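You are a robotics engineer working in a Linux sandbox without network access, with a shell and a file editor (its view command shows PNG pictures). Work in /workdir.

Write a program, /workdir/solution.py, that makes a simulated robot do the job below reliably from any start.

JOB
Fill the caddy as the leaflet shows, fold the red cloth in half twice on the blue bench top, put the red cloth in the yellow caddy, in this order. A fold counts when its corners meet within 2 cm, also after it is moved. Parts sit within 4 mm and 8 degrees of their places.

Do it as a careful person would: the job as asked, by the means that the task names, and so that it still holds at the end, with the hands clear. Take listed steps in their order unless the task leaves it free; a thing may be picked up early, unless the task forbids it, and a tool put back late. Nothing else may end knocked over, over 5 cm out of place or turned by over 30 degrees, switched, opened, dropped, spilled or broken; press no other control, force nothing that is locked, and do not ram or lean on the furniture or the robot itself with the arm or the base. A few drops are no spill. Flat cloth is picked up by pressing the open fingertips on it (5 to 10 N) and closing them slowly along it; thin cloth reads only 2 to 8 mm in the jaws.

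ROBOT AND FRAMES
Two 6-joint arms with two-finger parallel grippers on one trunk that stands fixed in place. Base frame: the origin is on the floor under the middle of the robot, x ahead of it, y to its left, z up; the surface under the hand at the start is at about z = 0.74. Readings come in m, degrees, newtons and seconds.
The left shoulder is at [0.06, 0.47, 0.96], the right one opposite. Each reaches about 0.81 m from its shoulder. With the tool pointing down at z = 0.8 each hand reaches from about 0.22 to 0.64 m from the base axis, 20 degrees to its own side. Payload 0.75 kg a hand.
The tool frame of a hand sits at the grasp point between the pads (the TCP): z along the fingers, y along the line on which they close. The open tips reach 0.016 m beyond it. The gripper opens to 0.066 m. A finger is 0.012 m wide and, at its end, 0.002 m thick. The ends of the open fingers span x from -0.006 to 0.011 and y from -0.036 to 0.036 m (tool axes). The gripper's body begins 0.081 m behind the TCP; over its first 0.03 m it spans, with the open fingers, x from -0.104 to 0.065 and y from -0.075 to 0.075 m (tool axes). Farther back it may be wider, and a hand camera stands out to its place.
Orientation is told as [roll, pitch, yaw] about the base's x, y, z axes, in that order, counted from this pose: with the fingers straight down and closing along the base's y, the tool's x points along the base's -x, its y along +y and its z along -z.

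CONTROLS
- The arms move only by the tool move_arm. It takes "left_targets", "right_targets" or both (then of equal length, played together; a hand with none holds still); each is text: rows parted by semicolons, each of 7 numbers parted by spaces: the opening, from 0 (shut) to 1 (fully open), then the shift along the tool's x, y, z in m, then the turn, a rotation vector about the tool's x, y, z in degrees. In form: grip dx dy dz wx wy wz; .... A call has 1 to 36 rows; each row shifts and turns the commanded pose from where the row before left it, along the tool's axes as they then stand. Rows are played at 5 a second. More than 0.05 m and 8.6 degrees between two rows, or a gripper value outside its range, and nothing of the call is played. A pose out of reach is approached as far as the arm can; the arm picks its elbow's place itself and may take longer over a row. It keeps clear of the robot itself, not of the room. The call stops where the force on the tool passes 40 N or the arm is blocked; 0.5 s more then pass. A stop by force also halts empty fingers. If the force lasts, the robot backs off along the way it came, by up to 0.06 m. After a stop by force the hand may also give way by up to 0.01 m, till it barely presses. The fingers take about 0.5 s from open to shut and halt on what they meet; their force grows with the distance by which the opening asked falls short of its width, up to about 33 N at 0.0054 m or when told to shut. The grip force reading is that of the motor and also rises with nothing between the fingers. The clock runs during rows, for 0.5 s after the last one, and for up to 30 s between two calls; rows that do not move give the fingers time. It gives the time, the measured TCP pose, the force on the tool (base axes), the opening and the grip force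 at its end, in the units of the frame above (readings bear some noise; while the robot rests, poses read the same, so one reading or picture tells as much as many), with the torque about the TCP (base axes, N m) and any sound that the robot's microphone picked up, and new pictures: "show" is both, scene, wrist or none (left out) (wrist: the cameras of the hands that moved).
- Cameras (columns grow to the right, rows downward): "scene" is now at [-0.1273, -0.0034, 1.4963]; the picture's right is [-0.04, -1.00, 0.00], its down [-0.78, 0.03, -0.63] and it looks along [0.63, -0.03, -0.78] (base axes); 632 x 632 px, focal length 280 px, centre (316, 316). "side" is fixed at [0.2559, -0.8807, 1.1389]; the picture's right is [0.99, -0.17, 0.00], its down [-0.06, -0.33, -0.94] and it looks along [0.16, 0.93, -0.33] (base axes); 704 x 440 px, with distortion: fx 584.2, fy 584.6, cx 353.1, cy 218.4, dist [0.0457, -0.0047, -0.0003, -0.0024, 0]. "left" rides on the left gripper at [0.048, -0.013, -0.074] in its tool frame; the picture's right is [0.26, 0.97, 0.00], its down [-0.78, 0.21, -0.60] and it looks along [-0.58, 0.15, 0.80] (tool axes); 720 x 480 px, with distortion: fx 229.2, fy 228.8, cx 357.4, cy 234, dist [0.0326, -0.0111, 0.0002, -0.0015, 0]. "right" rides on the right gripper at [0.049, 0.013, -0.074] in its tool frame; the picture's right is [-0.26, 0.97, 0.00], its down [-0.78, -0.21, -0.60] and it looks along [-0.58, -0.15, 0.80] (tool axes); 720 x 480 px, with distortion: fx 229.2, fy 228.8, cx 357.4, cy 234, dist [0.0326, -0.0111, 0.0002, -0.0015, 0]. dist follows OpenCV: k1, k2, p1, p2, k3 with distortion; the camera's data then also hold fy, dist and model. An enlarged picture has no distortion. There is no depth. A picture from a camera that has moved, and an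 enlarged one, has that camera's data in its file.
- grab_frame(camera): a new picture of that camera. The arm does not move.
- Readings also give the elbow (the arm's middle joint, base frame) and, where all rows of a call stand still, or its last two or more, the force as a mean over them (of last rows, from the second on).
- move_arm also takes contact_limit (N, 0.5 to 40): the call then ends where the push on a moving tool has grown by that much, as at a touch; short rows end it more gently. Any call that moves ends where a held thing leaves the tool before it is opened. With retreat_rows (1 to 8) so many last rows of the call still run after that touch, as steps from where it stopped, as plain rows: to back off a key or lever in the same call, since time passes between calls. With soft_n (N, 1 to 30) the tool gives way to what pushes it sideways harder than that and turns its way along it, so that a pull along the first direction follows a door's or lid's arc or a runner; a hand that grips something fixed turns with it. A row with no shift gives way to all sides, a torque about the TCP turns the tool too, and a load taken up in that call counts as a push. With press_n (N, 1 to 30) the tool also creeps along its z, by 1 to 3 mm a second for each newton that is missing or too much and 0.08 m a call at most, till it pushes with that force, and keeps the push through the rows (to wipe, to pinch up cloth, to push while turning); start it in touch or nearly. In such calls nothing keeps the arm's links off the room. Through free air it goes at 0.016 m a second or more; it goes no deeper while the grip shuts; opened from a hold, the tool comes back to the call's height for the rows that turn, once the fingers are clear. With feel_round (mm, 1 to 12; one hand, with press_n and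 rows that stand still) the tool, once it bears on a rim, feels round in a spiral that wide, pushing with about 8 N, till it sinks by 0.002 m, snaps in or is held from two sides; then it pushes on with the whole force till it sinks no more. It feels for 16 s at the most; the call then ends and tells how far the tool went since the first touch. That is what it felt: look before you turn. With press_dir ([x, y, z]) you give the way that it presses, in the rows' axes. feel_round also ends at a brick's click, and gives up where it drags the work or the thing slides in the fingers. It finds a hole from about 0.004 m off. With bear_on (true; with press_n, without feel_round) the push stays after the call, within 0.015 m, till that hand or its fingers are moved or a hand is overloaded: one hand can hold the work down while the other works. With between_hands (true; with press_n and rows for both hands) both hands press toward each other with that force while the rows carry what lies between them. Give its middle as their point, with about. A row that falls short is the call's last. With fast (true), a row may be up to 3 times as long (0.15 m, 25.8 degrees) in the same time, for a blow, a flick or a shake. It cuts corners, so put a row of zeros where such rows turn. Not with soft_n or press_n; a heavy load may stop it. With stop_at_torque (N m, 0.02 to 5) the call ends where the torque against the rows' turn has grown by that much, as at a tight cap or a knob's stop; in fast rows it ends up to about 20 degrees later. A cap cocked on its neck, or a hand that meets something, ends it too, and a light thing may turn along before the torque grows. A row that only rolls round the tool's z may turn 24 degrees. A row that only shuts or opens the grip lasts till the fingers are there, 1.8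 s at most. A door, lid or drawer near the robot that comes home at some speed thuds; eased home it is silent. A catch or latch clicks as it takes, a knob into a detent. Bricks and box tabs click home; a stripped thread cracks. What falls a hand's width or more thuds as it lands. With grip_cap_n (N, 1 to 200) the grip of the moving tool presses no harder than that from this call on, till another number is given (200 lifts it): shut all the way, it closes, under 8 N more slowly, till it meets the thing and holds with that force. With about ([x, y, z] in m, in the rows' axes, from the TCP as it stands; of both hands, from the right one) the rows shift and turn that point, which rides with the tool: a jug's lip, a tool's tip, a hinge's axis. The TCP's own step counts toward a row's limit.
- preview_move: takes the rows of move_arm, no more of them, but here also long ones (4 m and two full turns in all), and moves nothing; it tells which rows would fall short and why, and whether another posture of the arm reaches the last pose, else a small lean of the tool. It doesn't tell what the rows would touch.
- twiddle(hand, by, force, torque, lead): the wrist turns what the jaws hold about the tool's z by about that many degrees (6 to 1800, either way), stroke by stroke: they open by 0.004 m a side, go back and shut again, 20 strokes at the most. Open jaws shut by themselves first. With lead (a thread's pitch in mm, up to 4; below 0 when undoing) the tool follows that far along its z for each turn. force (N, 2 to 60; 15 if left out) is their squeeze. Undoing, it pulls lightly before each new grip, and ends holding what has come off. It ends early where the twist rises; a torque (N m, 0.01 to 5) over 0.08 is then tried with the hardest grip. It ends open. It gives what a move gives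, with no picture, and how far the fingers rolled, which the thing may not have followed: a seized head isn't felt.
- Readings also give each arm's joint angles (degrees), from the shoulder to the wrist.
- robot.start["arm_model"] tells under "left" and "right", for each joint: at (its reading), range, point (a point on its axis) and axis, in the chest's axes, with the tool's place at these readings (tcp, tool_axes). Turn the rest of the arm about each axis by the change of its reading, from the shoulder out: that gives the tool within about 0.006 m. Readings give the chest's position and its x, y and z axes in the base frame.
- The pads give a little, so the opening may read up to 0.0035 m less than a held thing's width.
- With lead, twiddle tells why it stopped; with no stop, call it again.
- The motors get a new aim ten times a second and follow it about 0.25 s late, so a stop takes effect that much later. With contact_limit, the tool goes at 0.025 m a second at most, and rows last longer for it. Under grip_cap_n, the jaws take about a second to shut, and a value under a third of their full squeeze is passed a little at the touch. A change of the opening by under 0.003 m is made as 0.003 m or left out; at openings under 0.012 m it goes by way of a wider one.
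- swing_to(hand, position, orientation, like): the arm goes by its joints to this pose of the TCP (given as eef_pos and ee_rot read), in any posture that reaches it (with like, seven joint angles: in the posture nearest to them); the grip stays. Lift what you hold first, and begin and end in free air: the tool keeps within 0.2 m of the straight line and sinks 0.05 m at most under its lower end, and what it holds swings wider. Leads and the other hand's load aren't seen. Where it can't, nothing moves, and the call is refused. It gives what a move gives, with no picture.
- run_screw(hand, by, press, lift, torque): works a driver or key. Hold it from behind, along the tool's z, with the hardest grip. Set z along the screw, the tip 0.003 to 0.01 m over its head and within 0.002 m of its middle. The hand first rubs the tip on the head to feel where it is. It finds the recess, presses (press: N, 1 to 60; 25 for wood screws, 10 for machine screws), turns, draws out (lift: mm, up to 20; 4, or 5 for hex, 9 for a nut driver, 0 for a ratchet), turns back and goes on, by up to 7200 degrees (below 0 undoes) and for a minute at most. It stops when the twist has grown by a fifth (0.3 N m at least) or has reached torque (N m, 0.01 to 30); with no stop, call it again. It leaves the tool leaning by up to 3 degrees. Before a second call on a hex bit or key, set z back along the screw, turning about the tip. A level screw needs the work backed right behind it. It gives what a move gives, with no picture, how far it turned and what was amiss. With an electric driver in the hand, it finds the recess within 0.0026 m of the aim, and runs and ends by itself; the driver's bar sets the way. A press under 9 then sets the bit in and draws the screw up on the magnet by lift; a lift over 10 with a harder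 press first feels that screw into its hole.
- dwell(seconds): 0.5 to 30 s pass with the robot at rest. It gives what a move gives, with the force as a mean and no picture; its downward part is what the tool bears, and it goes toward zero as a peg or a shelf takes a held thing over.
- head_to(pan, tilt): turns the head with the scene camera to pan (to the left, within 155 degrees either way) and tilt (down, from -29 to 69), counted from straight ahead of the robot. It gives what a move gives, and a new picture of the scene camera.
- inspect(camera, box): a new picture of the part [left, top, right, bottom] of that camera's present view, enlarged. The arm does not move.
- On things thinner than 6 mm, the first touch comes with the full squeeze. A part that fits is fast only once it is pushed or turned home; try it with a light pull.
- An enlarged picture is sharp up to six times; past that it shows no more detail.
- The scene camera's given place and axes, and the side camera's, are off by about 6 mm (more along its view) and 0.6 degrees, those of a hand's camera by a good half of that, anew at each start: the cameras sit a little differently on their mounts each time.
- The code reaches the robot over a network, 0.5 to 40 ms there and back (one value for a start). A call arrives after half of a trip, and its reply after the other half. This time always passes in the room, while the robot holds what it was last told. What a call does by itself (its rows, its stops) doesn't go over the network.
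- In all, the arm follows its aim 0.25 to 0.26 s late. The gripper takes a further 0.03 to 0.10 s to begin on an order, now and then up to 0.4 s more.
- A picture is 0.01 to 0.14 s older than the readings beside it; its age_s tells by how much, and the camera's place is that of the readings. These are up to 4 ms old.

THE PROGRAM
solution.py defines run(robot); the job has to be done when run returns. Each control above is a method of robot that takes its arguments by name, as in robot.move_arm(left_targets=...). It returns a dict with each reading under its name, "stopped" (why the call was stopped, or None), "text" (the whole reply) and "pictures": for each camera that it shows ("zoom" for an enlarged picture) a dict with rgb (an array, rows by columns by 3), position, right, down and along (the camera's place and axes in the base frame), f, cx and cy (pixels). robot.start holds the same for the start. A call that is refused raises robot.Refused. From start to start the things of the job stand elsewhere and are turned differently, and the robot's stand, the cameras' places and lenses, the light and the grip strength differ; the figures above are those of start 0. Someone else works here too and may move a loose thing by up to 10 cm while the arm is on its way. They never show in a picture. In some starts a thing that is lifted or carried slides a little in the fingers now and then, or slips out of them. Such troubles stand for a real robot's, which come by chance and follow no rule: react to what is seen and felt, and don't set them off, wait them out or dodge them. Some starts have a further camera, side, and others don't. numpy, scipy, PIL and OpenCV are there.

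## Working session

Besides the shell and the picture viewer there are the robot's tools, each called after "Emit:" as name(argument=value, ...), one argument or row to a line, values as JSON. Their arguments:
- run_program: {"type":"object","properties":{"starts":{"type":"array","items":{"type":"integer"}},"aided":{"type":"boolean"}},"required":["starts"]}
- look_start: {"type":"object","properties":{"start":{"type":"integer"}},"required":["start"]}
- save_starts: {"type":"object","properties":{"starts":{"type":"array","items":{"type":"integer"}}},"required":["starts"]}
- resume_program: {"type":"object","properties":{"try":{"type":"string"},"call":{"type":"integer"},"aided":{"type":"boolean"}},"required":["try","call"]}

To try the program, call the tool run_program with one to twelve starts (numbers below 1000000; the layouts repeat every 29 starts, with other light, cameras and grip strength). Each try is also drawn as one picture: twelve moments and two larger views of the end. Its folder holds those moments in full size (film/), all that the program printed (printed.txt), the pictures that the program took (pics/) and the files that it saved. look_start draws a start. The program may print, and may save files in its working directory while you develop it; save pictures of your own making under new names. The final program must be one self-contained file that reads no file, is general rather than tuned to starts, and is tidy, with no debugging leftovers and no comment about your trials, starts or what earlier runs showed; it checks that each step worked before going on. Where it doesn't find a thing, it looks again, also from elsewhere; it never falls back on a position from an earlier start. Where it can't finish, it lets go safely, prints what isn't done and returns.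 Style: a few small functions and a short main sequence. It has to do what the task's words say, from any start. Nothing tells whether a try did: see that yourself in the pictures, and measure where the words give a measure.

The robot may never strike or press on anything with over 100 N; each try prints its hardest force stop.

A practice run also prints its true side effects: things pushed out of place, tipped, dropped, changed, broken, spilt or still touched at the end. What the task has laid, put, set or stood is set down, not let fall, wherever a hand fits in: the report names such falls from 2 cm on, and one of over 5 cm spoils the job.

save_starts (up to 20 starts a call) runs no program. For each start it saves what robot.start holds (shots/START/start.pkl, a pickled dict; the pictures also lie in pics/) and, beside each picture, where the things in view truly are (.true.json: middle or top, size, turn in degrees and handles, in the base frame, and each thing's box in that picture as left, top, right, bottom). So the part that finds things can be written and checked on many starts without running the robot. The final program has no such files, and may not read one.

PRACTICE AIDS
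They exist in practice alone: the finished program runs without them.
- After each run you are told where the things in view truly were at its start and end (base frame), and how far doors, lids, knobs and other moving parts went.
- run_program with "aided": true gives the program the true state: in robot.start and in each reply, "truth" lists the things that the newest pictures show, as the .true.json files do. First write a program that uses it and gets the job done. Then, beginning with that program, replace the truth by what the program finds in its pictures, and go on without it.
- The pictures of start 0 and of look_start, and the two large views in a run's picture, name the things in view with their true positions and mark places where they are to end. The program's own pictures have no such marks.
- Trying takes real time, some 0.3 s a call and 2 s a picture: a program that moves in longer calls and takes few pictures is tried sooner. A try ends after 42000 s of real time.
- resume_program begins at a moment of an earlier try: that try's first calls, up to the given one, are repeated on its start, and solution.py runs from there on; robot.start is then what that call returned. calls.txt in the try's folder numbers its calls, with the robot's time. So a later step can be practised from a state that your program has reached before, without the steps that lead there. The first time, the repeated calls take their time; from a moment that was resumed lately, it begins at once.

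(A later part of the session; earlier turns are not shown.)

```bash
cd /workdir && cat src/f_fold.py src/x_dev.py src/x_dev2.py src/g1.py src/r4.py
```

```text
# ---------------------------------------------------------------- folding the cloth

EX, EY = np.eye(3)[:2]
CREASE = 0.023                      # how much cloth stands above the fingertips in a pinch


def see_cloth(cell):
    """The cloth in an enlarged scene picture, with the arms aside."""
    for arm in cell.arms:
        arm.park()
    outline = Cloth(cell.scene()).outline
    view = cell.scene(list(itertools.product(*zip(outline.min(0) - 0.03, outline.max(0) + 0.03))))
    cloth_truth(cell,'see',Cloth(view)) #DEV
    return Cloth(view)


def hover(arm, pose, cloth):
    """Go over a pose on the cloth, and measure the hand's place on the cloth's outline."""
    arm.swing(arm.eased(shifted(pose, UP * 0.13)))
    arm.jaws(1)
    eye, information, met = cloth.fit(arm.look())
    print('sight',arm.side,met.sum(),len(met),(gap(arm.eye(),eye)*U).round(1)) #DEV
    if met.mean() < 0.3 or norm(gap(arm.eye(), eye)[:3]) > 0.025:
        raise Trouble("the cloth isn't where it was")
    arm.learn_eye(eye, information)


def rise(arm, height=0.1):
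    """Take the push off the bench and go up."""
    arm.cell.play({arm: [(shifted(arm.aim, UP * lift), arm.grip) for lift in (0.02, 0.04)]})
    arm.move(arm.eased(shifted(arm.hand(), UP * height)))


def clench(cell, arms):
    """Shut the fingers on cloth; where they halt with a weak grip, shut them anew."""
    cell.play({arm: [(arm.aim, 0)] for arm in arms})
    for slack in (0.06, 0.08, 0.045, 0.11):
        weak = [arm for arm in arms if arm.reading("gripper_force") < 14]
        if weak:
            print('FIRM',[(a.reading('finger_gap'),a.reading('gripper_force')) for a in weak]) #DEV
            cell.play({arm: [(arm.aim, arm.reading("finger_gap") / 0.066 + slack - 0.03), (arm.aim, 0)] for arm in weak})


def nip(cell, poses, opening, newtons, drift=np.zeros(3)):
    """Press the open fingertips on the cloth and close them slowly along it, while the tools drift."""
    light = {}
    for arm, pose in poses.items():
        arm.jaws(opening)
        light[arm] = arm.press(pose, newtons)
        say(arm,'press',pose) #DEV
    openings = np.linspace(opening, 0.18, int((opening - 0.18) / 0.06) + 1)[1:]
    cell.play({arm: [(shifted(arm.aim, drift * (1 - x / opening) - UP * 0.0002 * (i % 2)), x)
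                     for i, x in enumerate(openings)] for arm in poses})
    cell.play({arm: [(shifted(light[arm], drift * 0.8), 0.18), (shifted(light[arm], drift + UP * 0.0005), 0.18)] for arm in poses})
    clench(cell, poses)
    for a,P in poses.items(): print('NIP',a.side[0],a.reading('finger_gap'),a.reading('gripper_force'),(gap(shifted(P,drift),a.hand())*U).round(1)) #DEV


def smooth(arm, opening):
    """Undo a pinch: the fingers open along the cloth, pressing it flat."""
    pushed = arm.loaded(arm.aim, -UP * 5)
    arm.cell.play({arm: [(shifted(pushed, UP * 0.0002 * (i % 2)), x) for i, x in enumerate(np.linspace(0, opening, 10))]})
    rise(arm)


def slip_out(arm, way):
    """Let go of cloth that lies on the lower finger: that one stays, then slides out along a way."""
    across = arm.hand()[:3, 1] * np.sign(arm.hand()[2, 1])
    arm.cell.play({arm: [(shifted(arm.aim, across * 0.033 * x), x) for x in (0.2, 0.3, 0.4)]})
    hand = arm.hand()
    arm.move(*(arm.eased(shifted(hand, way * out + UP * up)) for out, up in ((0.035, 0.004), (0.055, 0.03), (0.06, 0.12))), step=0.015)


def pinch_pose(arm, point, yaw):
    """The pose for a pinch that leans no more than the arm needs."""
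    poses = (tip_pose(point, yaw, tilt) for tilt in rad(np.arange(6, 41, 2)))
    return next((pose for pose in poses if arm.stretch(pose) < 0.572), None)


def fold_place(cell, cloth):
    """Where the once folded cloth is to lie: both hands reach it, and the right one stays clear of the caddy."""
    tall = max(seat(cell.caddy, part)[1, 3] for part in PARTS)
    right = max(0.02, caddy_corners(cell.caddy)[:, 1].max() + 0.04, tall + 0.13)
    return np.array([np.clip(cloth.middle[0] - 0.02, 0.375, 0.41), right + cloth.width / 2, BENCH + 0.001])


def draw_near(cell, cloth):
    """Slide the flat cloth by its right edge to where the right hand reaches it."""
    arm, place = cell.left, fold_place(cell, cloth)
    start = cloth.rim(cloth.middle, -cloth.leftward) + cloth.leftward * 0.03 - UP * 0.001
    pose = tip_pose(start, heading(-cloth.leftward))
    hover(arm, pose, cloth)
    arm.press(pose, 4)
    arm.move(tip_pose(place - EY * (cloth.width / 2 - 0.03), -np.pi / 2), step=0.012)
    rise(arm)


def pinch_middle(cell, cloth):
    """Pinch the cloth up at both ends of its middle line. Gives the poses of the hands."""
    poses = {}
    for arm, near, far, side in ((cell.left, 0, 3, 1), (cell.right, 1, 2, -1)):
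        point = cloth.corners[far] + unit(cloth.corners[near] - cloth.corners[far]) * (cloth.depth / 2 - side * V['skew'] + V['off'])
        point = cloth.rim(point - cloth.leftward * side * 0.03, cloth.leftward * side) - cloth.leftward * side * V['inset'] - UP * 0.001
        poses[arm] = pinch_pose(arm, point, heading(-cloth.leftward * side))
        if poses[arm] is None:
            raise Trouble(f"the {arm.side} hand doesn't reach the cloth")
        hover(arm, poses[arm], cloth)
    nip(cell, poses, V['op'], 8)
    for arm, opening in itertools.product(poses, (0.75, 0.65, 0.8)):
        if arm.reading("finger_gap") < 0.0023:
            smooth(arm, V['op'])
            cloth_truth(cell,'smoothed',pic=True) #DEV
            nip(cell, {arm: poses[arm]}, opening, 8)
    if min(arm.reading("finger_gap") for arm in poses) < 0.0015:
        for arm in poses:
            smooth(arm, V['op'])
        raise Trouble("the fingers didn't get hold of the cloth")
    return poses


def first_fold(cell):
    """Lift the cloth by its middle line, so that it hangs in two halves, and lay it down away from the robot."""
    cloth = see_cloth(cell)
    if norm(((cloth.corners[1] + cloth.corners[2]) / 2 - cell.right.shoulder)[:2]) > V['far']:
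        draw_near(cell, cloth)
        cloth = see_cloth(cell)
    poses = pinch_middle(cell, cloth)
    left, right = ((pose @ TIP)[:3, 3] for pose in poses.values())
    start = frame(turn(UP * heading(np.cross(left - right, UP))), (left + right) / 2)
    half = cloth.depth / 2
    hang, goal = half - CREASE, frame(origin=fold_place(cell, cloth) + EX * (half / 2 - CREASE))
    drag = hang + 0.03

    def go(*stops):
        cell.move({arm: [arm.eased(line @ nudge([x, side * taut * V['pull'] / 2, z, 0, rad(roll), 0]) @ inv(start) @ poses[arm])
                         for line, x, z, roll, taut in stops] for arm, side in zip(poses, (1, -1))}, step=0.02)

    top = shifted(goal, -EX * drag)
    go((start, 0, 0.02, 0, 0.3), (start, 0, half / 2, 0, 1), (blend(start, top, 0.1), 0, half, 0, 1),
       *((blend(start, top, share), 0, half + 0.02, 0, 1) for share in (0.25, 0.5, 0.75, 1)))
    cloth_truth(cell,'up',pic=True) #DEV
    go(*((goal, -drag * (1 - share), height, 15 * share, 1) for share, height in
         ((0, hang + 0.005), (0.25, hang - 0.02), (0.45, hang * 0.68), (0.65, hang * 0.44), (0.85, hang * 0.2), (1, 0.008))))
    cell.play({arm: [(arm.aim, 0.25), (arm.aim, 0.45)] for arm in poses})
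    go((goal, 0.04, 0.012, 15, 1), (goal, 0.045, 0.04, 15, 1), (goal, 0.04, 0.13, 15, 1))


def scoop(arm, point, cloth):
    """Take the edge of the folded cloth at a point of its right end: one finger holds it down, the other gets under it."""
    for opening, roll in ((0.65, 4), (0.7, 5), (0.6, 3)):
        half = opening * 0.033
        pose = tip_pose(point + cloth.leftward * (half - 0.005) + UP * half * np.sin(rad(roll)), heading(cloth.ahead), 0, rad(roll))
        hover(arm, pose, cloth)
        nip(arm.cell, {arm: pose}, opening, 7, cloth.leftward * half)
        if arm.reading("finger_gap") > 0.0018:
            return
        arm.jaws(0.3)
        rise(arm)
    raise Trouble("the fingers didn't get under the cloth")


def second_fold(cell):
    """Take the near right corner of both layers and roll it over, on a slant at first, to the near left one."""
    arm, cloth = cell.left, see_cloth(cell)
    yaw, start, end = heading(cloth.ahead), cloth.corner(1), cloth.corner(0)
    scoop(arm, cloth.rim(start + cloth.ahead * 0.02 + cloth.leftward * 0.03, -cloth.leftward), cloth)
    held = arm.tip() * [1, 1, 0] + UP * BENCH
    arm.look(); print('g',((held-start)*1e3).round()) #DEV

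    def mirrored(share, slant, height):
        normal = along(yaw + rad(90 - slant))
        point = held + 2 * ((start + share * (end - start) - held) @ normal) * normal
        return arm.eased(tip_pose(point + UP * height, yaw - rad(2 * slant), 0, -rad(45)))

    arm.move(tip_pose(held + UP * 0.02, yaw), tip_pose(held + UP * 0.08 + along(yaw + rad(45)) * 0.025, yaw - rad(45), 0, -rad(25)),
             mirrored(0.315, 45, 0.08), step=0.02)
    cloth_truth(cell,'a',pic=True); intool(arm) #DEV
    arm.move(mirrored(0.42, 38, 0.08), mirrored(0.485, 22, 0.08), mirrored(0.5, 9, 0.064), step=0.02)
    cloth_truth(cell,'c',pic=True); arm.look() #DEV
    goal = shifted(mirrored(0.5, 0, 0.014), cloth.leftward * V['tail'])
    arm.move(shifted(goal, UP * 0.012), goal, step=0.015)
    arm.settle(goal, 0.002, 2)
    say(arm,'laid',goal); cloth_truth(cell,'laid'); arm.look(); intool(arm) #DEV
    slip_out(arm, cloth.leftward)


# ---------------------------------------------------------------- putting the cloth in the caddy

OVERHANG = 0.04


def face_pose(packet, back, height, opening):
    """The hand's pose at the open corner of the folded cloth: its lower fingertip is `back` from where it
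    grips, and at a height over the bench. The packet's frame lies at that corner."""
    pose = tip_pose(np.array([0.028, -0.025, height]) - along(rad(-20)) * back, rad(45), 0, -rad(45))
    return packet @ shifted(pose, -pose[:3, 1] * opening / 2)


def slide_out(cell):
    """Slide the folded cloth till its open corner hangs over the bench's left edge. Gives the frame of that corner,
    and the cloth's size."""
    arm, cloth = cell.left, see_cloth(cell)
    xs = np.arange(0.27, 0.6, 0.005)
    brink = find_brink(cell.turn_head(30), xs, np.arange(cloth.corners[0, 1] + 0.03, 1.1, 0.002))
    touch = tip_pose((cloth.depth / 2, -OVERHANG - 0.022, 0.005), np.pi / 2)
    packet = on_bench(cloth.corner(0), heading(cloth.ahead))
    hover(arm, packet @ touch, cloth)
    arm.press(packet @ touch, 4)
    packet = on_bench((0.345, brink + OVERHANG))
    while not arm.reaches(face_pose(packet, 0.045, -0.028, 0.066)) and packet[0, 3] > 0.245:
        packet = shifted(packet, -EX * 0.005)
    arm.move(shifted(packet, -EY * 0.08) @ touch, shifted(packet, -EY * 0.03) @ touch, step=0.015)
    packet[1, 3] = OVERHANG + find_brink(arm.look(), arm.tip()[0] + np.arange(-0.15, 0.15, 0.003), brink + np.arange(-0.03, 0.03, 0.001))
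    print('brink',round(brink,4),round(packet[1,3]-OVERHANG,4),apply(cell.G,[.4,TRUTH['blue bench topT']['top'][1]+.615,.74])[1].round(4)) #DEV
    arm.move(packet @ touch, step=0.015)
    rise(arm)
    cloth_truth(cell,'slid',pic=True,F=packet) #DEV
    return packet, cloth


def take_by_faces(arm, packet):
    """Grip all the layers of the overhanging corner, from above and below."""
    arm.carry(arm.eased(face_pose(packet, 0.055, 0.06, 0.066)))
    arm.move(arm.eased(face_pose(packet, 0.055, -0.028, 0.066)), step=0.02)
    arm.move(face_pose(packet, 0, -0.028, 0.066), step=0.015)
    arm.settle(face_pose(packet, 0, -0.028, 0.066))
    say(arm,'under',face_pose(packet, 0, -0.028, 0.066)); arm.look() #DEV
    heights, openings = np.linspace((-0.028, 0.066), (0.002, 0.016), 9)[1:].T
    aims = arm.aims([face_pose(packet, 0, height, opening) for height, opening in zip(heights, openings)])
    arm.cell.play({arm: list(zip(aims, openings / 0.066))})
    arm.jaws(0)
    clench(arm.cell, [arm])
    say(arm,'shut'); cloth_truth(arm.cell,'shut',pic=True); intool(arm) #DEV
    if arm.reading("finger_gap") < 0.003:
        raise Trouble("the fingers haven't got all the layers of the cloth")


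def lay_in(cell):
    """Lift the folded cloth by its open corner, let it hang, and lay it out in the caddy's bay."""
    arm, (packet, cloth) = cell.left, slide_out(cell)
    take_by_faces(arm, packet)
    held, size = inv(packet) @ arm.hand() @ TIP, np.array([cloth.depth, -cloth.width, 0])
    way, length = unit((size - held[:3, 3]) * [1, 1, 0]), norm((size - held[:3, 3])[:2]) - 0.008
    place = cell.caddy @ frame(origin=np.array([-0.033, 0, FLOOR]) - size / 2)
    if V.get('bench'): place=on_bench((.365,.16))@frame(origin=-size/2) #DEV
    print('size',size,length) #DEV

    def over(corner, onward, height, lean):
        axes = turn(np.cross(way, UP) * rad(lean)) @ held[:3, :3]
        return arm.eased(corner @ frame(axes, held[:3, 3] * [1, 1, 0] + (way * onward + UP * height) * length) @ inv(TIP))

    arm.move(*(over(packet, *stop) for stop in ((0, 0.05, 0), (0.085, 0.25, 0), (0.25, 0.55, -5), (0.47, 0.8, -10),
                                                 (0.68, 0.97, -15), (0.76, 1.2, -17))), step=0.02)
    cloth_truth(cell,'hang',pic=True); intool(arm) #DEV
    cell.turn_head(0)
    arm.move(shifted(over(packet, 0.76, 1.55, -17), -EY * 0.1), over(place, 0.3, 1.55, -17), over(place, 0.8, 1.45, -17),
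             over(place, 0.82, 1.1, -17))
    cloth_truth(cell,'over',pic=True,F=place) #DEV
    arm.move(*(over(place, onward, height, -17) for onward, height in ((0.8, 0.98), (0.72, 0.9), (0.55, 0.72))), step=0.015)
    cloth_truth(cell,'touch',pic=True,F=place) #DEV
    arm.move(*(over(place, onward, height, -17) for onward, height in ((0.33, 0.5), (0.13, 0.27), (0, 0.07))), step=0.015)
    say(arm,'laid',over(place,0,.07,-17)); cloth_truth(cell,'laid',pic=True,F=place); arm.look() #DEV
    slip_out(arm, -place[:3, :3] @ way)
    arm.park(); cloth_truth(cell,'in',pic=True,F=place) #DEV


import pickle
np.set_printoptions(precision=3,suppress=True,linewidth=170)
TRUTH={}
import builtins
_log=open('log.txt','w')
def print(*a): builtins.print(*a,file=_log,flush=True)
_call=Cell.call
def _note(r):
    for t in r.get('truth') or []: TRUTH[t['name']+('T' if 'top' in t else '')]=t
def _spy(self,control,**a):
    r=_call(self,control,**a); _note(r)
    if r.get('stopped'): print('STOP',r['time_s'],r['stopped'])
    extra=[l for l in r['text'].split('\n') if not l.startswith(('left_','right_','time_s','chest','head pan','truth','left joints','right joints','stopped','stops so')) and l.strip()]
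    if extra and control in ('move_arm','swing_to'): print('TEXT',r.get('time_s'),' | '.join(extra)[:260])
    return r
Cell.call=_spy
U=np.repeat([1e3,57.3],3)
TAB=np.array([[0.455, -0.2, 0.384, 0.258], [0.51, -0.227, 0.398, 0.266], [0.509, -0.284, 0.399, 0.239], [0.534, -0.249, 0.385, 0.236], [0.44, -0.045, 0.404, 0.432], [0.511, -0.257, 0.401, 0.272], [0.56, -0.494, 0.455, 0.02], [0.455, -0.35, 0.384, 0.06], [0.557, -0.21, 0.459, 0.298], [0.496, -0.358, 0.41, 0.104], [0.455, -0.2, 0.41, 0.204], [0.471, -0.299, 0.384, 0.208], [0.474, -0.45, 0.415, 0.072], [0.505, -0.15, 0.447, 0.284], [0.455, -0.3, 0.387, 0.146], [0.487, -0.394, 0.405, 0.165], [0.507, -0.344, 0.383, 0.118], [0.455, -0.2, 0.415, 0.232], [0.51, -0.259, 0.407, 0.264], [0.481, -0.324, 0.418, 0.088], [0.539, -0.256, 0.397, 0.171], [0.447, -0.406, 0.377, 0.079], [0.526, -0.317, 0.388, 0.114], [0.48, -0.354, 0.385, 0.134], [0.483, -0.216, 0.386, 0.219], [0.455, -0.2, 0.403, 0.221], [0.473, -0.22, 0.414, 0.266], [0.488, -0.237, 0.413, 0.227], [0.565, -0.34, 0.419, 0.154]])
def layout():
    return int(np.argmin(norm(TAB-[*TRUTH['yellow caddy']['centre'][:2],*TRUTH['red cloth']['centre'][:2]],axis=1)))
def say(arm,tag='',goal=None):
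    H=arm.hand()
    print(tag,arm.side[0],'t',arm.cell.reply['time_s'],H[:3,3],'' if goal is None else (gap(goal,H)*U).round(1),'F',arm.reading('force'),'gap',arm.reading('finger_gap'),arm.reading('gripper_force'))
def to_scene(cell):
    t=TRUTH['yellow caddy']; return cell.caddy@inv(frame(turn(UP*rad(t['yaw'])),(*t['centre'][:2],BENCH)))
def cloth_old(cell,tag='',pic=True):
    if not hasattr(cell,'cbox'):
        m=np.array(TRUTH['red cloth']['centre']); cell.cbox=m+np.array([[-.2,.25,0],[.2,-.25,0],[.2,.25,.12],[-.2,-.25,0]])
    if pic: cell.scene(cell.cbox)
    t=TRUTH['red cloth']; c=apply(cell.G,t['own_corners'])
    print(tag,'cloth',(c-[0,0,.74]).__mul__(1000).round().astype(int).tolist(),t['top_z'],t.get('lies_open')); return c

def guarded(f):
    def run(robot):
        try: f(robot)
        except Exception:
            import traceback; print(traceback.format_exc()[-700:])
    return run
N={'purple':'purple capped bottle','blue':'blue capped bottle','green':'green capped bottle','red':'red capped bottle','spirit':'small spirit bottle','thermometer':'thermometer case','marker':'black labelling marker'}
D=[]
def keep(tag,v,arm,part,**more):
    D.append(dict(tag=tag,k=part.name,rgb=cv2.imencode('.png',v.rgb.astype(np.uint8))[1],pose=v.pose,focal=v.focal,centre=v.centre,dist=v.dist,hand=arm.hand(),truth=dict(TRUTH.get(N[part.name],{})),caddy=arm.cell.caddy,**more))
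    pickle.dump(D[-1],open('d.pkl','ab'))
def err(cell,part,pose):
    t=TRUTH.get(N[part.name])
    if not t: return ''
    return ((apply(pose,UP*part.height/2)-apply(cell.G,t['centre']))*1e3).round(1),round((np.degrees(heading(pose[:,0])-heading(cell.G[:,0]))-t['yaw']+90+180)%360-180),t['tilt']
def again(robot):
    """pop the next queued experiment and rebuild the cell of its try"""
    import os,types
    jobs=eval(open('/workdir/queue.txt').read())
    here=np.array(robot.start['left_joint angles']); t=robot.start['time_s']
    for i,(name,kw) in enumerate(jobs):
        if not any(abs(float(l.split()[1])-t)<.11 and 'swing_to' in l for l in open(f'/workdir/runs/{name}/calls.txt') if l[0].isdigit()): continue
        try: os.close(os.open(f'/workdir/q/{i}',os.O_CREAT|os.O_EXCL)); break
        except FileExistsError: pass
    print('JOB',i,name,kw)
    cell=Cell(types.SimpleNamespace(start=pickle.load(open(f"/workdir/shots/{name.split('start')[1]}/start.pkl",'rb')))); cell.robot,cell.reply=robot,robot.start
    s=pickle.load(open(f"/workdir/runs/{kw.pop('state',name)}/state.pkl",'rb')); cell.caddy,cell.G,cell.scene_error=s['caddy'],s['G'],s['se']
    for a,e in zip(cell.arms,s['errors']): a.errors,a.doubt,a.aim,a.leaning=e; a.grip=.45
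    cell.lenses['scene']=View(cell.call('head_to',pan=0,tilt=50)['pictures']['scene'])
    return cell,kw
V=dict(skew=0,off=0,inset=.019,op=.7,pull=.02,far=.66,tail=0)
def own(cell): return apply(cell.G, TRUTH['red cloth']['own_corners'])
def spread(c): return int(round(1e3*max(norm(a-b) for a in c for b in c)))
def mm(x): return (np.array(x)*1e3).round().astype(int).tolist()
def cloth_truth(cell,tag,seen=None,pic=False,F=None):
    if not TRUTH: return
    if pic:
        m=apply(cell.G,TRUTH['red cloth']['centre']); t=cell.left.tip(); m=(m+t)/2 if t[2]<1.06 else m; m[2]=.8; cell.scene(m+np.array([[-.15,.25,-.06],[.15,-.25,0],[.15,.2,.14],[-.15,-.25,-.06]]))
    c=own(cell); t=TRUTH['red cloth']
    print('C',tag,cell.reply['time_s'],mm(c[0]-[0,0,BENCH]),'rel',mm(c[1:]-c[0]),'S',spread(c),'pairs',spread(c[[0,3]]),spread(c[[1,2]]),t['top_z'],t['lies_open'],
      '' if F is None else ('inF',mm(apply(inv(F),c)[:,:2].mean(0)),mm(apply(inv(F),apply(cell.G,t['corners']))[:,:2])))
    if seen is not None: print('  seen',mm((seen.corners-apply(cell.G,t['corners'])[[np.argmin(norm(apply(cell.G,t['corners'])-k,axis=1)) for k in seen.corners]])[:,:2]),'box-own',mm((seen.corner(0)-c[0])[:2]),mm((seen.corner(1)-c[1])[:2]),'size',mm([seen.depth,seen.width]),round(np.degrees(heading(seen.ahead))))
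def intool(arm):
    if TRUTH: print('  tool',mm(apply(inv(arm.hand()@TIP),own(arm.cell))),arm.reading('finger_gap'),arm.reading('gripper_force'))
def caddy_truth(cell,pose):
    if not TRUTH: return
    t=TRUTH['yellow caddyT']; T=cell.G@frame(turn(UP*rad(t['yaw'])),(*t['top'][:2],BENCH))@frame(origin=(.028,0,0))
    print('caddy',T[:2,3],t['yaw'],'off plan',(gap(pose,T)*U).round()[[0,1,5]],'seen',(gap(T,cell.caddy)*U).round()[[0,1,5]],[np.r_[e[0][:2],e[1]].round().astype(int).tolist() for p in PARTS for e in [err(cell,p,seat(T,p))] if e])
def begin(robot,arms=(0,1)):
    cell=Cell(robot); _note(robot.start); k=layout(); survey(cell); cell.G=to_scene(cell)
    for i in arms: calibrate(cell.arms[i]); cell.arms[i].park()
    return cell,k
def save(cell,name='state'): pickle.dump(dict(errors=[(a.errors,a.doubt,a.aim,a.leaning) for a in cell.arms],caddy=cell.caddy,G=cell.G,se=cell.scene_error),open(name+'.pkl','wb'))
def start_no(robot):
    import glob
    for f in glob.glob('/workdir/shots/*/start.pkl'):
        s=pickle.load(open(f,'rb'))
        if s['left_joint angles']==robot.start['left_joint angles'] and np.allclose(s['pictures']['scene']['position'],robot.start['pictures']['scene']['position'],atol=1e-5): return int(f.split('/')[-2])
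    return -1
@guarded
def run(robot):
    cell,k=begin(robot); V['bench']=1
    V.update({6:dict(),12:dict(skew=.004),21:dict(skew=.004),16:dict(),19:dict(skew=.008),22:dict(),23:dict(skew=.008),28:dict(skew=.004),14:dict(skew=.008),15:dict(),7:dict(skew=.004),9:dict(skew=.008)}.get(k,{})); print(k,V)
    first_fold(cell); see_cloth(cell); save(cell)
    second_fold(cell); see_cloth(cell); save(cell,'state2')
    lay_in(cell)
@guarded
def run(robot):
    cell,kw=again(robot)
    for a in cell.arms: a.grip=1
    globals()[kw.pop('f')](cell,**kw)
```

```bash
cd /workdir && cat src/b_view.py src/e_haul.py; ls runs/069_start12 runs/069_start12/pics | head -80; cat c1.sh m7.py
```

```text
# ---------------------------------------------------------------- pictures

class View:
    """A picture with its camera's pose and lens."""

    def __init__(self, picture):
        axes = np.c_[picture["right"], picture["down"], picture["along"]]
        self.rgb = cv2.GaussianBlur(picture["rgb"].astype(np.float32), (0, 0), 0.8)
        self.told = frame(Rotation.from_matrix(axes).as_matrix(), picture["position"])
        self.pose = self.told
        self.focal = np.array([picture["f"], picture.get("fy", picture["f"])])
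        self.centre = np.array([picture["cx"], picture["cy"]]) - 0.5
        self.dist = np.array(picture.get("dist", np.zeros(5)), float)

    def pixel(self, points, pose=None):
        """Where points of the base frame show; those behind the camera fall outside."""
        local = apply(inv(self.pose if pose is None else pose), points)
        x, y = (np.clip(local[..., i] / np.maximum(local[..., 2], 1e-4), -2.2, 2.2) for i in (0, 1))
        k1, k2, p1, p2, k3 = self.dist
        r = np.minimum(x * x + y * y, 4)
        return self.centre + self.focal * np.stack(
            [x * k + 2 * p1 * x * y + p2 * (r + 2 * x * x), y * k + p1 * (r + 2 * y * y) + 2 * p2 * x * y], -1)

    def on_plane(self, pixels, height):
        """The points at a given height that show at pixels of an undistorted picture."""
        flat = (pixels - self.centre) / self.focal
        rays = np.insert(flat, 2, 1, axis=-1) @ self.pose[:3, :3].T
        return self.pose[:3, 3] + rays * (height - self.pose[2, 3]) / rays[..., 2:]

    def outline(self, mask, height):
        """The outline of the mask's largest patch, taken to lie at a given height."""
        mask = cv2.morphologyEx(mask.astype(np.uint8), cv2.MORPH_CLOSE, np.ones((3, 3)))
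        patches = cv2.findContours(mask, cv2.RETR_EXTERNAL, cv2.CHAIN_APPROX_NONE)[0]
        if not patches:
            raise Trouble("nothing of that colour is in view")
        return self.on_plane(max(patches, key=cv2.contourArea)[:, 0], height)

    def box(self, points):
        """The part of the picture that holds the points."""
        pixels, size = self.pixel(points), np.array(self.rgb.shape[1::-1])
        low, high = np.clip(pixels.min(0), 0, size), np.clip(pixels.max(0), 0, size)
        half = size / 2 * np.clip(((high - low) / size).max(), 1 / 6, 1)
        middle = np.clip((low + high) / 2, half, size - half)
        return [int(round(v)) for v in np.r_[middle - half, middle + half]]


def sample(image, pixels):
    pixels = pixels.astype(np.float32)
    return cv2.remap(image, pixels[..., 0], pixels[..., 1], cv2.INTER_LINEAR, borderValue=(np.nan,) * 4)


def yellowness(rgb):
    """From 0.2 to 0.6 on the caddy, about 0 on wood and white, below 0 on the bench."""
    red, green, blue = np.moveaxis(rgb, -1, 0)
    return (green - blue - np.abs(red - green)) / (rgb.max(-1) + 10)


def middles(ends):
    """Middle and outward normal of short edges given by the pixels of their two ends."""
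    return ends.mean(0), unit((ends[1] - ends[0])[..., ::-1] * [-1, 1])


def fit_edges(project, strength, spread, reaches):
    """Fit a model's edges to a picture.

    project(x) gives the edges' ends in pixels, strength(pixels) the step across them along
    rows of pixels; spread is the prior's deviation of x. Gives x, its information matrix and
    which edges were met.
    """
    x, prior = np.zeros(len(spread)), np.diag(1 / np.square(spread))
    for reach in reaches:
        middle, normal = middles(project(x))
        steps = np.arange(-reach - 2, reach + 2.1, 0.5)
        step = np.nan_to_num(strength(middle[:, None] + steps[:, None] * normal[:, None]))
        peaks = (step[:, 1:-1] > 1) & (step[:, 1:-1] >= np.maximum(step[:, :-2], step[:, 2:]))
        steps, seen = steps[2:-2], peaks.any(1)
        best = np.argmax(peaks * (step * np.exp(-0.5 * (steps / reach) ** 2))[:, 1:-1], 1) + 1
        before, peak, after = (step[np.arange(len(step)), best + i] for i in (-1, 0, 1))
        fine = 0.25 * np.clip((before - after) / np.minimum(before - 2 * peak + after, -1e-6), -2, 2)
        found = middle + (steps[best] + fine)[:, None] * normal
        for scale in reach / np.array([3, 3, 5, 5]):
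            miss, slope = slopes(lambda y: ((project(y).mean(0) - found) * normal).sum(1), x)
            weight = seen / (2 * scale * (1 + (miss / scale) ** 2)) ** 2
            information = slope.T @ (slope * weight[:, None])
            x = x - np.linalg.solve(information + prior, slope.T @ (weight * miss) + prior @ x)
    return x, information, seen & (np.abs(miss) < reaches[-1] / 3)


# ---------------------------------------------------------------- the caddy

def caddy_edges(eye):
    """Short edges on the caddy's outline and round its holes, seen from a point; all in the caddy's frame.

    The yellow lies to their left. Also tells which of them are rims of plain holes.
    """
    corners = [(-0.13, -0.124), (0.07, -0.124), (0.13, -0.124), (0.13, 0.124), (0.07, 0.124), (-0.13, 0.124)]
    edges = []
    for a, b in itertools.pairwise(np.insert(corners + corners[:1], 2, 0, axis=1)):
        height = 0 if np.cross(eye - a, b - a)[2] > 0 else RIM if min(a[0], b[0]) > 0 else WALL
        shares = np.arange(0.0035, norm(b - a), 0.007)
        edges += [(a + unit(b - a) * share + UP * height, unit(b - a), False) for share in shares]
    for (x, y, radius), angle in itertools.product(HOLES.values(), rad(np.arange(0, 360, 12))):
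        plain = radius < 0.015
        edges.append(([x, y, RIM] + along(angle) * (radius if plain else 0.0227), along(angle - np.pi / 2), plain))
    points, ways, plain = map(np.array, zip(*edges))
    return points + 0.0005 * np.array([-1, 1])[:, None, None] * ways, plain


def best_overlap(view, poses):
    """Of many similar poses of the caddy, the one whose edges lie best on the picture's."""
    edges, plain = caddy_edges(apply(inv(poses[len(poses) // 2]), view.pose[:3, 3]))
    score = cv2.GaussianBlur(np.clip(yellowness(view.rgb), 0, 0.2), (0, 0), 2)
    middle, normal = middles(view.pixel(apply_each(poses, edges[:, ~plain])))
    return poses[np.argmax(np.nansum(sample(score, middle - 3 * normal) - sample(score, middle + 3 * normal), 1))]


def fit_caddy(view, caddy, spread=(0.01, 0.04), reaches=(24, 14, 8, 5, 3, 3)):
    """The camera pose from which the caddy looks as it does, its information, and the edges met."""
    edges, plain = caddy_edges(apply(inv(caddy), view.pose[:3, 3]))
    edges = apply(caddy, edges)

    def strength(pixels):
        rows = sample(view.rgb, pixels)
        wide = np.pad(rows, ((0, 0), (8, 3), (0, 0)), "edge")
        yellow, red = yellowness(wide), wide[..., 0] + 1
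        inner = np.minimum(yellow[:, :-15], yellow[:, 5:-10])
        fall = np.where(plain[:, None], 1 - red[:, 15:] / red[:, 5:-10], inner - yellow[:, 15:])
        return norm(rows[:, :-4] - rows[:, 4:], axis=2) / 12 * np.clip(fall / 0.08 - 1, 0, 1) * (inner > 0.06)

    x, information, met = max((fit_edges(lambda x: view.pixel(edges, view.pose @ nudge(x)), strength, np.repeat(spread, 3),
                                         reaches[first:]) for first in range(len(reaches) - 2)), key=lambda fit: fit[2].sum())
    return view.pose @ nudge(x), information, met


def find_caddy(view):
    """Search a scene picture for the caddy: its pose, and how many of its edges were met."""
    outline = view.outline(yellowness(view.rgb) > 0.17, BENCH + 0.015)
    (x, y), _, angle = cv2.minAreaRect(outline[:, :2].astype(np.float32))
    shifts, fits = np.arange(-0.021, 0.022, 0.003), []
    for quarter in (0, 90, 180, 270):
        caddy = best_overlap(view, np.array([
            frame(turn(UP * rad(angle + quarter + off)), (x + dx, y + dy, BENCH))
            for off in (-3, -1.5, 0, 1.5, 3) for dx in shifts for dy in shifts]))
        pose, _, met = fit_caddy(view, caddy, (0.02, 0.03), (8, 5, 3, 3))
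        fits.append((view.pose @ inv(pose) @ caddy, met.sum()))
    return max(fits, key=lambda fit: fit[1])


# ---------------------------------------------------------------- the cloth and the bench

def redness(rgb):
    """About 0.6 on the cloth; below 0.2 on the bench, the caddy and wood."""
    red, green, blue = np.moveaxis(rgb, -1, 0)
    return (red - green - np.abs(green - blue)) / (red + 20)


class Cloth:
    """The cloth as a picture shows it. Its corners go near left, near right, far right, far left."""

    def __init__(self, view, height=BENCH + 0.002):
        self.outline = view.outline(redness(view.rgb) > 0.2, height)
        angle = rad((cv2.minAreaRect(self.outline[:, :2].astype(np.float32))[2] + 45) % 90 - 45)
        self.corners = np.array([self.outline[np.argmax(self.outline @ along(angle + way))]
                                 for way in rad([135, 225, 315, 45])])
        self.middle = self.corners.mean(0)
        self.leftward = unit(self.corners[0] - self.corners[1])
        self.ahead = np.cross(self.leftward, UP)
        self.width = norm(self.corners[0] - self.corners[1])
        self.depth = norm(self.corners[[3, 2]] - self.corners[[0, 1]], axis=1).max()

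    def rim(self, point, way):
        """Where the outline is met from a point within it, along a way."""
        offsets = self.outline - point
        ahead = offsets[(np.abs(offsets @ np.cross(UP, way)) < 0.02) & (offsets @ way > 0)] @ way
        if not len(ahead):
            raise Trouble("the cloth is out of shape")
        return point + way * np.median(ahead)

    def corner(self, which):
        """A corner of the box that holds all the layers there."""
        ways = np.array([self.ahead, self.leftward])
        ways *= np.sign(ways @ (self.corners[which] - self.middle))[:, None]
        near = self.outline[norm(self.outline - self.corners[which], axis=1) < 0.04]
        return np.percentile(near @ ways.T, 92, axis=0) @ ways + UP * BENCH

    def fit(self, view):
        """The camera pose from which the outline looks as it does, its information, and the edges met."""
        red, edges = redness(view.rgb), np.stack([self.outline[:-12:8], self.outline[12::8]])

        def strength(pixels):
            rows = sample(red, pixels)
            return (rows[:, :-4] - rows[:, 4:]) / 0.1 * (sample(view.rgb.max(2), pixels)[:, 4:] > 70)

        x, information, met = fit_edges(lambda x: view.pixel(edges, view.pose @ nudge(x)),
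                                        strength, np.repeat([0.008, 0.015], 3), (24, 12, 6, 4))
        return view.pose @ nudge(x), information, met


def find_brink(view, xs, ys):
    """Which of the ys is the bench's left edge, where its blue gives way to the pale wall beyond."""
    rgb = sample(view.rgb, view.pixel(np.stack(np.broadcast_arrays(xs[:, None], ys, BENCH), -1)))
    inner, outer = rgb[:, :-8] + 1, rgb[:, 8:] + 1
    steps = np.log(outer[..., 0] / inner[..., 0])
    fading = np.log(inner[..., 2] / outer[..., 2]) + steps
    steps = np.where((inner[..., 2] > 1.2 * inner[..., 0]) & (inner[..., 2] > 70) & (fading > 0.1), steps, 0)
    score = np.convolve(np.nan_to_num(steps).clip(0).mean(0), np.ones(5) / 5, "same")
    if score.max() < 0.03:
        raise Trouble("the bench's edge isn't in view")
    return ys[4 + score.argmax()]
# ---------------------------------------------------------------- sliding the caddy

BERTH = on_bench((0.4, -0.16))      # where the left hand reaches the caddy's bay, clear of the parts
PIVOT = frame(origin=(0.06, 0, 0))  # the filled caddy turns most readily about this point
WALL_GRIPS = np.array([             # in the caddy's frame; none leans over the parts
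    tip_pose((x, y, 0.013 + 0.008 * np.sin(tilt)), yaw, tilt)
    for xs, ys, yaws, tilts in [([-0.128], (-0.08, 0, 0.06), (90, -90), (0, 15, 30)),
                                ((-0.085, -0.04), (-0.122, 0.122), [0], (0, 15, 30)),
                                ([-0.04], (-0.122, 0.122), [180], [0]), ([-0.08], (-0.122, 0.122), [180], (0, 15))]
    for x, y, yaw, tilt in itertools.product(xs, ys, rad(yaws), rad(tilts))])


def find_clutter(cell):
    """Points of the bench that something other than the filled caddy covers."""
    view = overview(cell)
    covered = np.float32(colours(view) != "bench")
    own = [caddy_corners(cell.caddy, 0.008), *(corners_round(part, seat(cell.caddy, part), 0.005) for part in PARTS)]
    for points in own:
        cv2.fillConvexPoly(covered, cv2.convexHull(view.pixel(points).astype(np.int32)), 0)
    points = np.array(list(itertools.product(np.arange(0.18, 0.76, 0.01), np.arange(-0.8, 0.3, 0.01), [BENCH])))
    return points[sample(cv2.blur(covered, (5, 5)), view.pixel(points)[None])[0] > 0.6]


def routes(start, goal):
    """Ways for the caddy, as poses a short step apart: its pivot goes by a third place, and it turns on the way."""
    (first, last), yaw = ((pose @ PIVOT)[:2, 3] for pose in (start, goal)), heading(start[:, 0])
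    spin = heading((inv(start) @ goal)[:, 0])
    places = [first, last, *itertools.product((0.42, 0.46, 0.5), (min(first[1], last[1]) - 0.04, (first[1] + last[1]) / 2))]
    spins = [spin] if abs(spin) < rad(140) else [spin, spin - 2 * np.pi * np.sign(spin)]
    for spin, via, share in itertools.product(spins, places, (0, 0.5, 1)):
        stops, steps = np.array([[*first, yaw], [*via, yaw + spin * share], [*last, yaw + spin]]), []
        for a, b in itertools.pairwise(stops):
            steps += list(np.linspace(a, b, int(np.ceil(norm((b - a) / [0.02, 0.02, rad(7)]))), endpoint=False))
        yield np.array([on_bench(step, step[2]) @ inv(PIVOT) for step in steps + [stops[-1]]])


def grip_costs(arm, route):
    """For each step of a route and each wall grip: how hard it wrings the fingers; inf where the arm can't follow."""
    hands = route[:, None] @ WALL_GRIPS
    points, wrists = hands[..., :3, 3], hands[..., :3, 3] - WRIST * hands[..., :3, 2]
    stretch, outward = norm(wrists - arm.shoulder, axis=-1), unit((wrists - arm.shoulder)[..., :2])
    lean, spin = ((hands[..., :2, 2] * outward).sum(-1), np.cross(hands[..., :3, 1], UP)[..., :2])
    fine = ((0.22 + 0.5 * lean < stretch) & (stretch < 0.575) & ((spin * outward).sum(-1) > np.cos(rad(150)))
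            & (np.minimum(points, (points + wrists) / 2)[..., 0] > 0.29))
    weights = apply_each(route, np.array([[[0.04, 0, 0]]]))[0, :, 0]
    shifts, turns = np.diff(weights, axis=0), np.diff(np.unwrap([heading(pose[:, 0]) for pose in route]))
    lengths = np.hypot(norm(shifts, axis=1), 0.1 * turns)[:, None]
    torques = 0.1 ** 2 * turns[:, None] + np.cross(weights[1:, None] - points[1:], shifts[:, None])[..., 2]
    return np.where(fine[1:] & fine[:-1], lengths * (1 + np.abs(lean[1:]) + (torques / lengths / 0.08) ** 4), np.inf)


def plan_haul(arm, route, clutter):
    """The cost of a route with its best grips, the first of these, and the part of the route that it serves."""
    totals, lasts = np.zeros(len(WALL_GRIPS)), np.zeros(len(WALL_GRIPS), int)
    for costs in grip_costs(arm, route)[::-1]:
        change = totals > totals.min() + 0.5
        totals, lasts = costs + np.where(change, totals.min() + 0.5, totals), np.where(change, 1, lasts + 1)
    swept = (np.abs(apply_each(inv(route), clutter[None])[0, ..., :2]) < 0.145).all(-1).any(0)
    return totals.min() + 0.05 * swept.sum(), WALL_GRIPS[totals.argmin()], route[:lasts[totals.argmin()] + 1]


def haul(cell, goal, clutter):
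    """Slide the caddy to a pose by its wall."""
    arm = cell.right
    for _ in range(7):
        if norm(gap(cell.caddy, goal) / np.repeat([0.02, rad(10)], 3)) < 1:
            return
        cost, grip, route = min((plan_haul(arm, route, clutter) for route in routes(cell.caddy, goal)), key=lambda plan: plan[0])
        print('haul',round(cost,2),len(route),grip[:3,3],np.degrees([heading(grip[:,1])-np.pi/2,np.arccos(-grip[2,2])]).round(),route[-1][:2,3],round(np.degrees(heading(route[-1][:,0])))) #DEV
        if cost == np.inf:
            break
        try:
            slide_by_wall(arm, route @ grip)
        except Trouble as trouble:
            print(f"{trouble}; trying again")
        arm.jaws(0.2, 0.3)
        arm.move(arm.raised(arm.hand(), 0.04), arm.raised(arm.hand(), 0.15), step=0.02)
        survey(cell)
        caddy_truth(cell,route[-1]) #DEV
    raise Trouble("the caddy doesn't slide to its place")


def slide_by_wall(arm, hands):
    """Pinch the caddy's wall with the first of these poses and go through the others."""
    arm.swing(arm.raised(hands[0], 0.16))
    arm.jaws(0.3)
    before = arm.hand()
    if arm.sight() is None or norm(gap(before, arm.hand())[:3]) > 0.02:
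        raise Trouble("the caddy isn't where it was")
    arm.move(arm.raised(hands[0], 0.04))
    arm.settle(arm.raised(hands[0], 0.025), 0.003)
    arm.move(hands[0], step=0.01)
    arm.jaws(0, 0, grip_cap_n=200)
    say(arm,'wall',hands[0]) #DEV
    if not 0.002 < arm.reading("finger_gap") < 0.009:
        raise Trouble("the fingers missed the caddy's wall")
    arm.move(*hands[1:], hands[-1])
    say(arm,'hauled',hands[-1]) #DEV


runs/069_start12:
calls.txt
film
film.png
log.txt
pics
printed.txt
solution.py
state.pkl
state2.pkl

runs/069_start12/pics:
000_left.json
000_left.png
000_right.json
000_right.png
000_scene.json
000_scene.png
000_side.json
000_side.png
003_scene.json
003_scene.png
004_zoom.json
004_zoom.png
007_left.json
007_left.png
009_zoom.json
009_zoom.png
011_zoom.json
011_zoom.png
014_zoom.json
014_zoom.png
017_right.json
017_right.png
020_zoom.json
020_zoom.png
022_zoom.json
022_zoom.png
024_zoom.json
024_zoom.png
026_scene.json
026_scene.png
027_zoom.json
027_zoom.png
030_left.json
030_left.png
034_right.json
034_right.png
064_zoom.json
064_zoom.png
081_zoom.json
081_zoom.png
096_zoom.json
096_zoom.png
110_zoom.json
110_zoom.png
122_zoom.json
122_zoom.png
129_scene.json
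129_scene.png
130_zoom.json
130_zoom.png
131_scene.json
131_scene.png
132_zoom.json
132_zoom.png
135_left.json
135_left.png
151_left.json
151_left.png
153_zoom.json
153_zoom.png
155_zoom.json
155_zoom.png
156_left.json
156_left.png
161_left.json
161_left.png
165_scene.json
165_scene.png
#!/bin/bash
# c1.sh run 'starts' regex width
for k in $2; do echo "== $k"; grep -E "$3" /workdir/runs/$1_start$k/log.txt | uniq | sed "s/, /,/g; s/  */ /g; s/\],\[/ /g; s/[][]//g" | cut -c1-${4:-100}; done
import sys,glob,cv2,numpy as np
# m7.py size last kinds run... : the last pictures of these kinds, one row per try
h,n=int(sys.argv[1]),int(sys.argv[2]); rows=[]
for r in sys.argv[4:]:
  for d in sorted(glob.glob(f'runs/{r}*') if '_' not in r else [f'runs/{r}']):
    fs=[f for f in sorted(glob.glob(d+'/pics/*.png')) if f.split('_')[-1][:-4] in sys.argv[3].split(',')][-n:]; row=[]
    for f in fs:
        im=cv2.imread(f)
        if im.shape[1]>im.shape[0]: im=im[40:340,210:510]
        im=cv2.resize(im,(h,h),interpolation=cv2.INTER_AREA); t=d[5:].replace('start','')+':'+f.split('/')[-1][:3]
        cv2.putText(im,t,(3,14),0,0.4,(0,0,0),3); cv2.putText(im,t,(3,14),0,0.4,(0,255,255),1); row.append(im)
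    rows.append(np.hstack(row+[np.zeros((h,h,3),np.uint8)]*(n-len(row))))
k=max(1,1900//(h*n)) if len(rows)>4 else 1; rows+=[rows[0]*0]*(-len(rows)%k)
cv2.imwrite('v/a.png',np.vstack([np.hstack(rows[i:i+k]) for i in range(0,len(rows),k)]))
```

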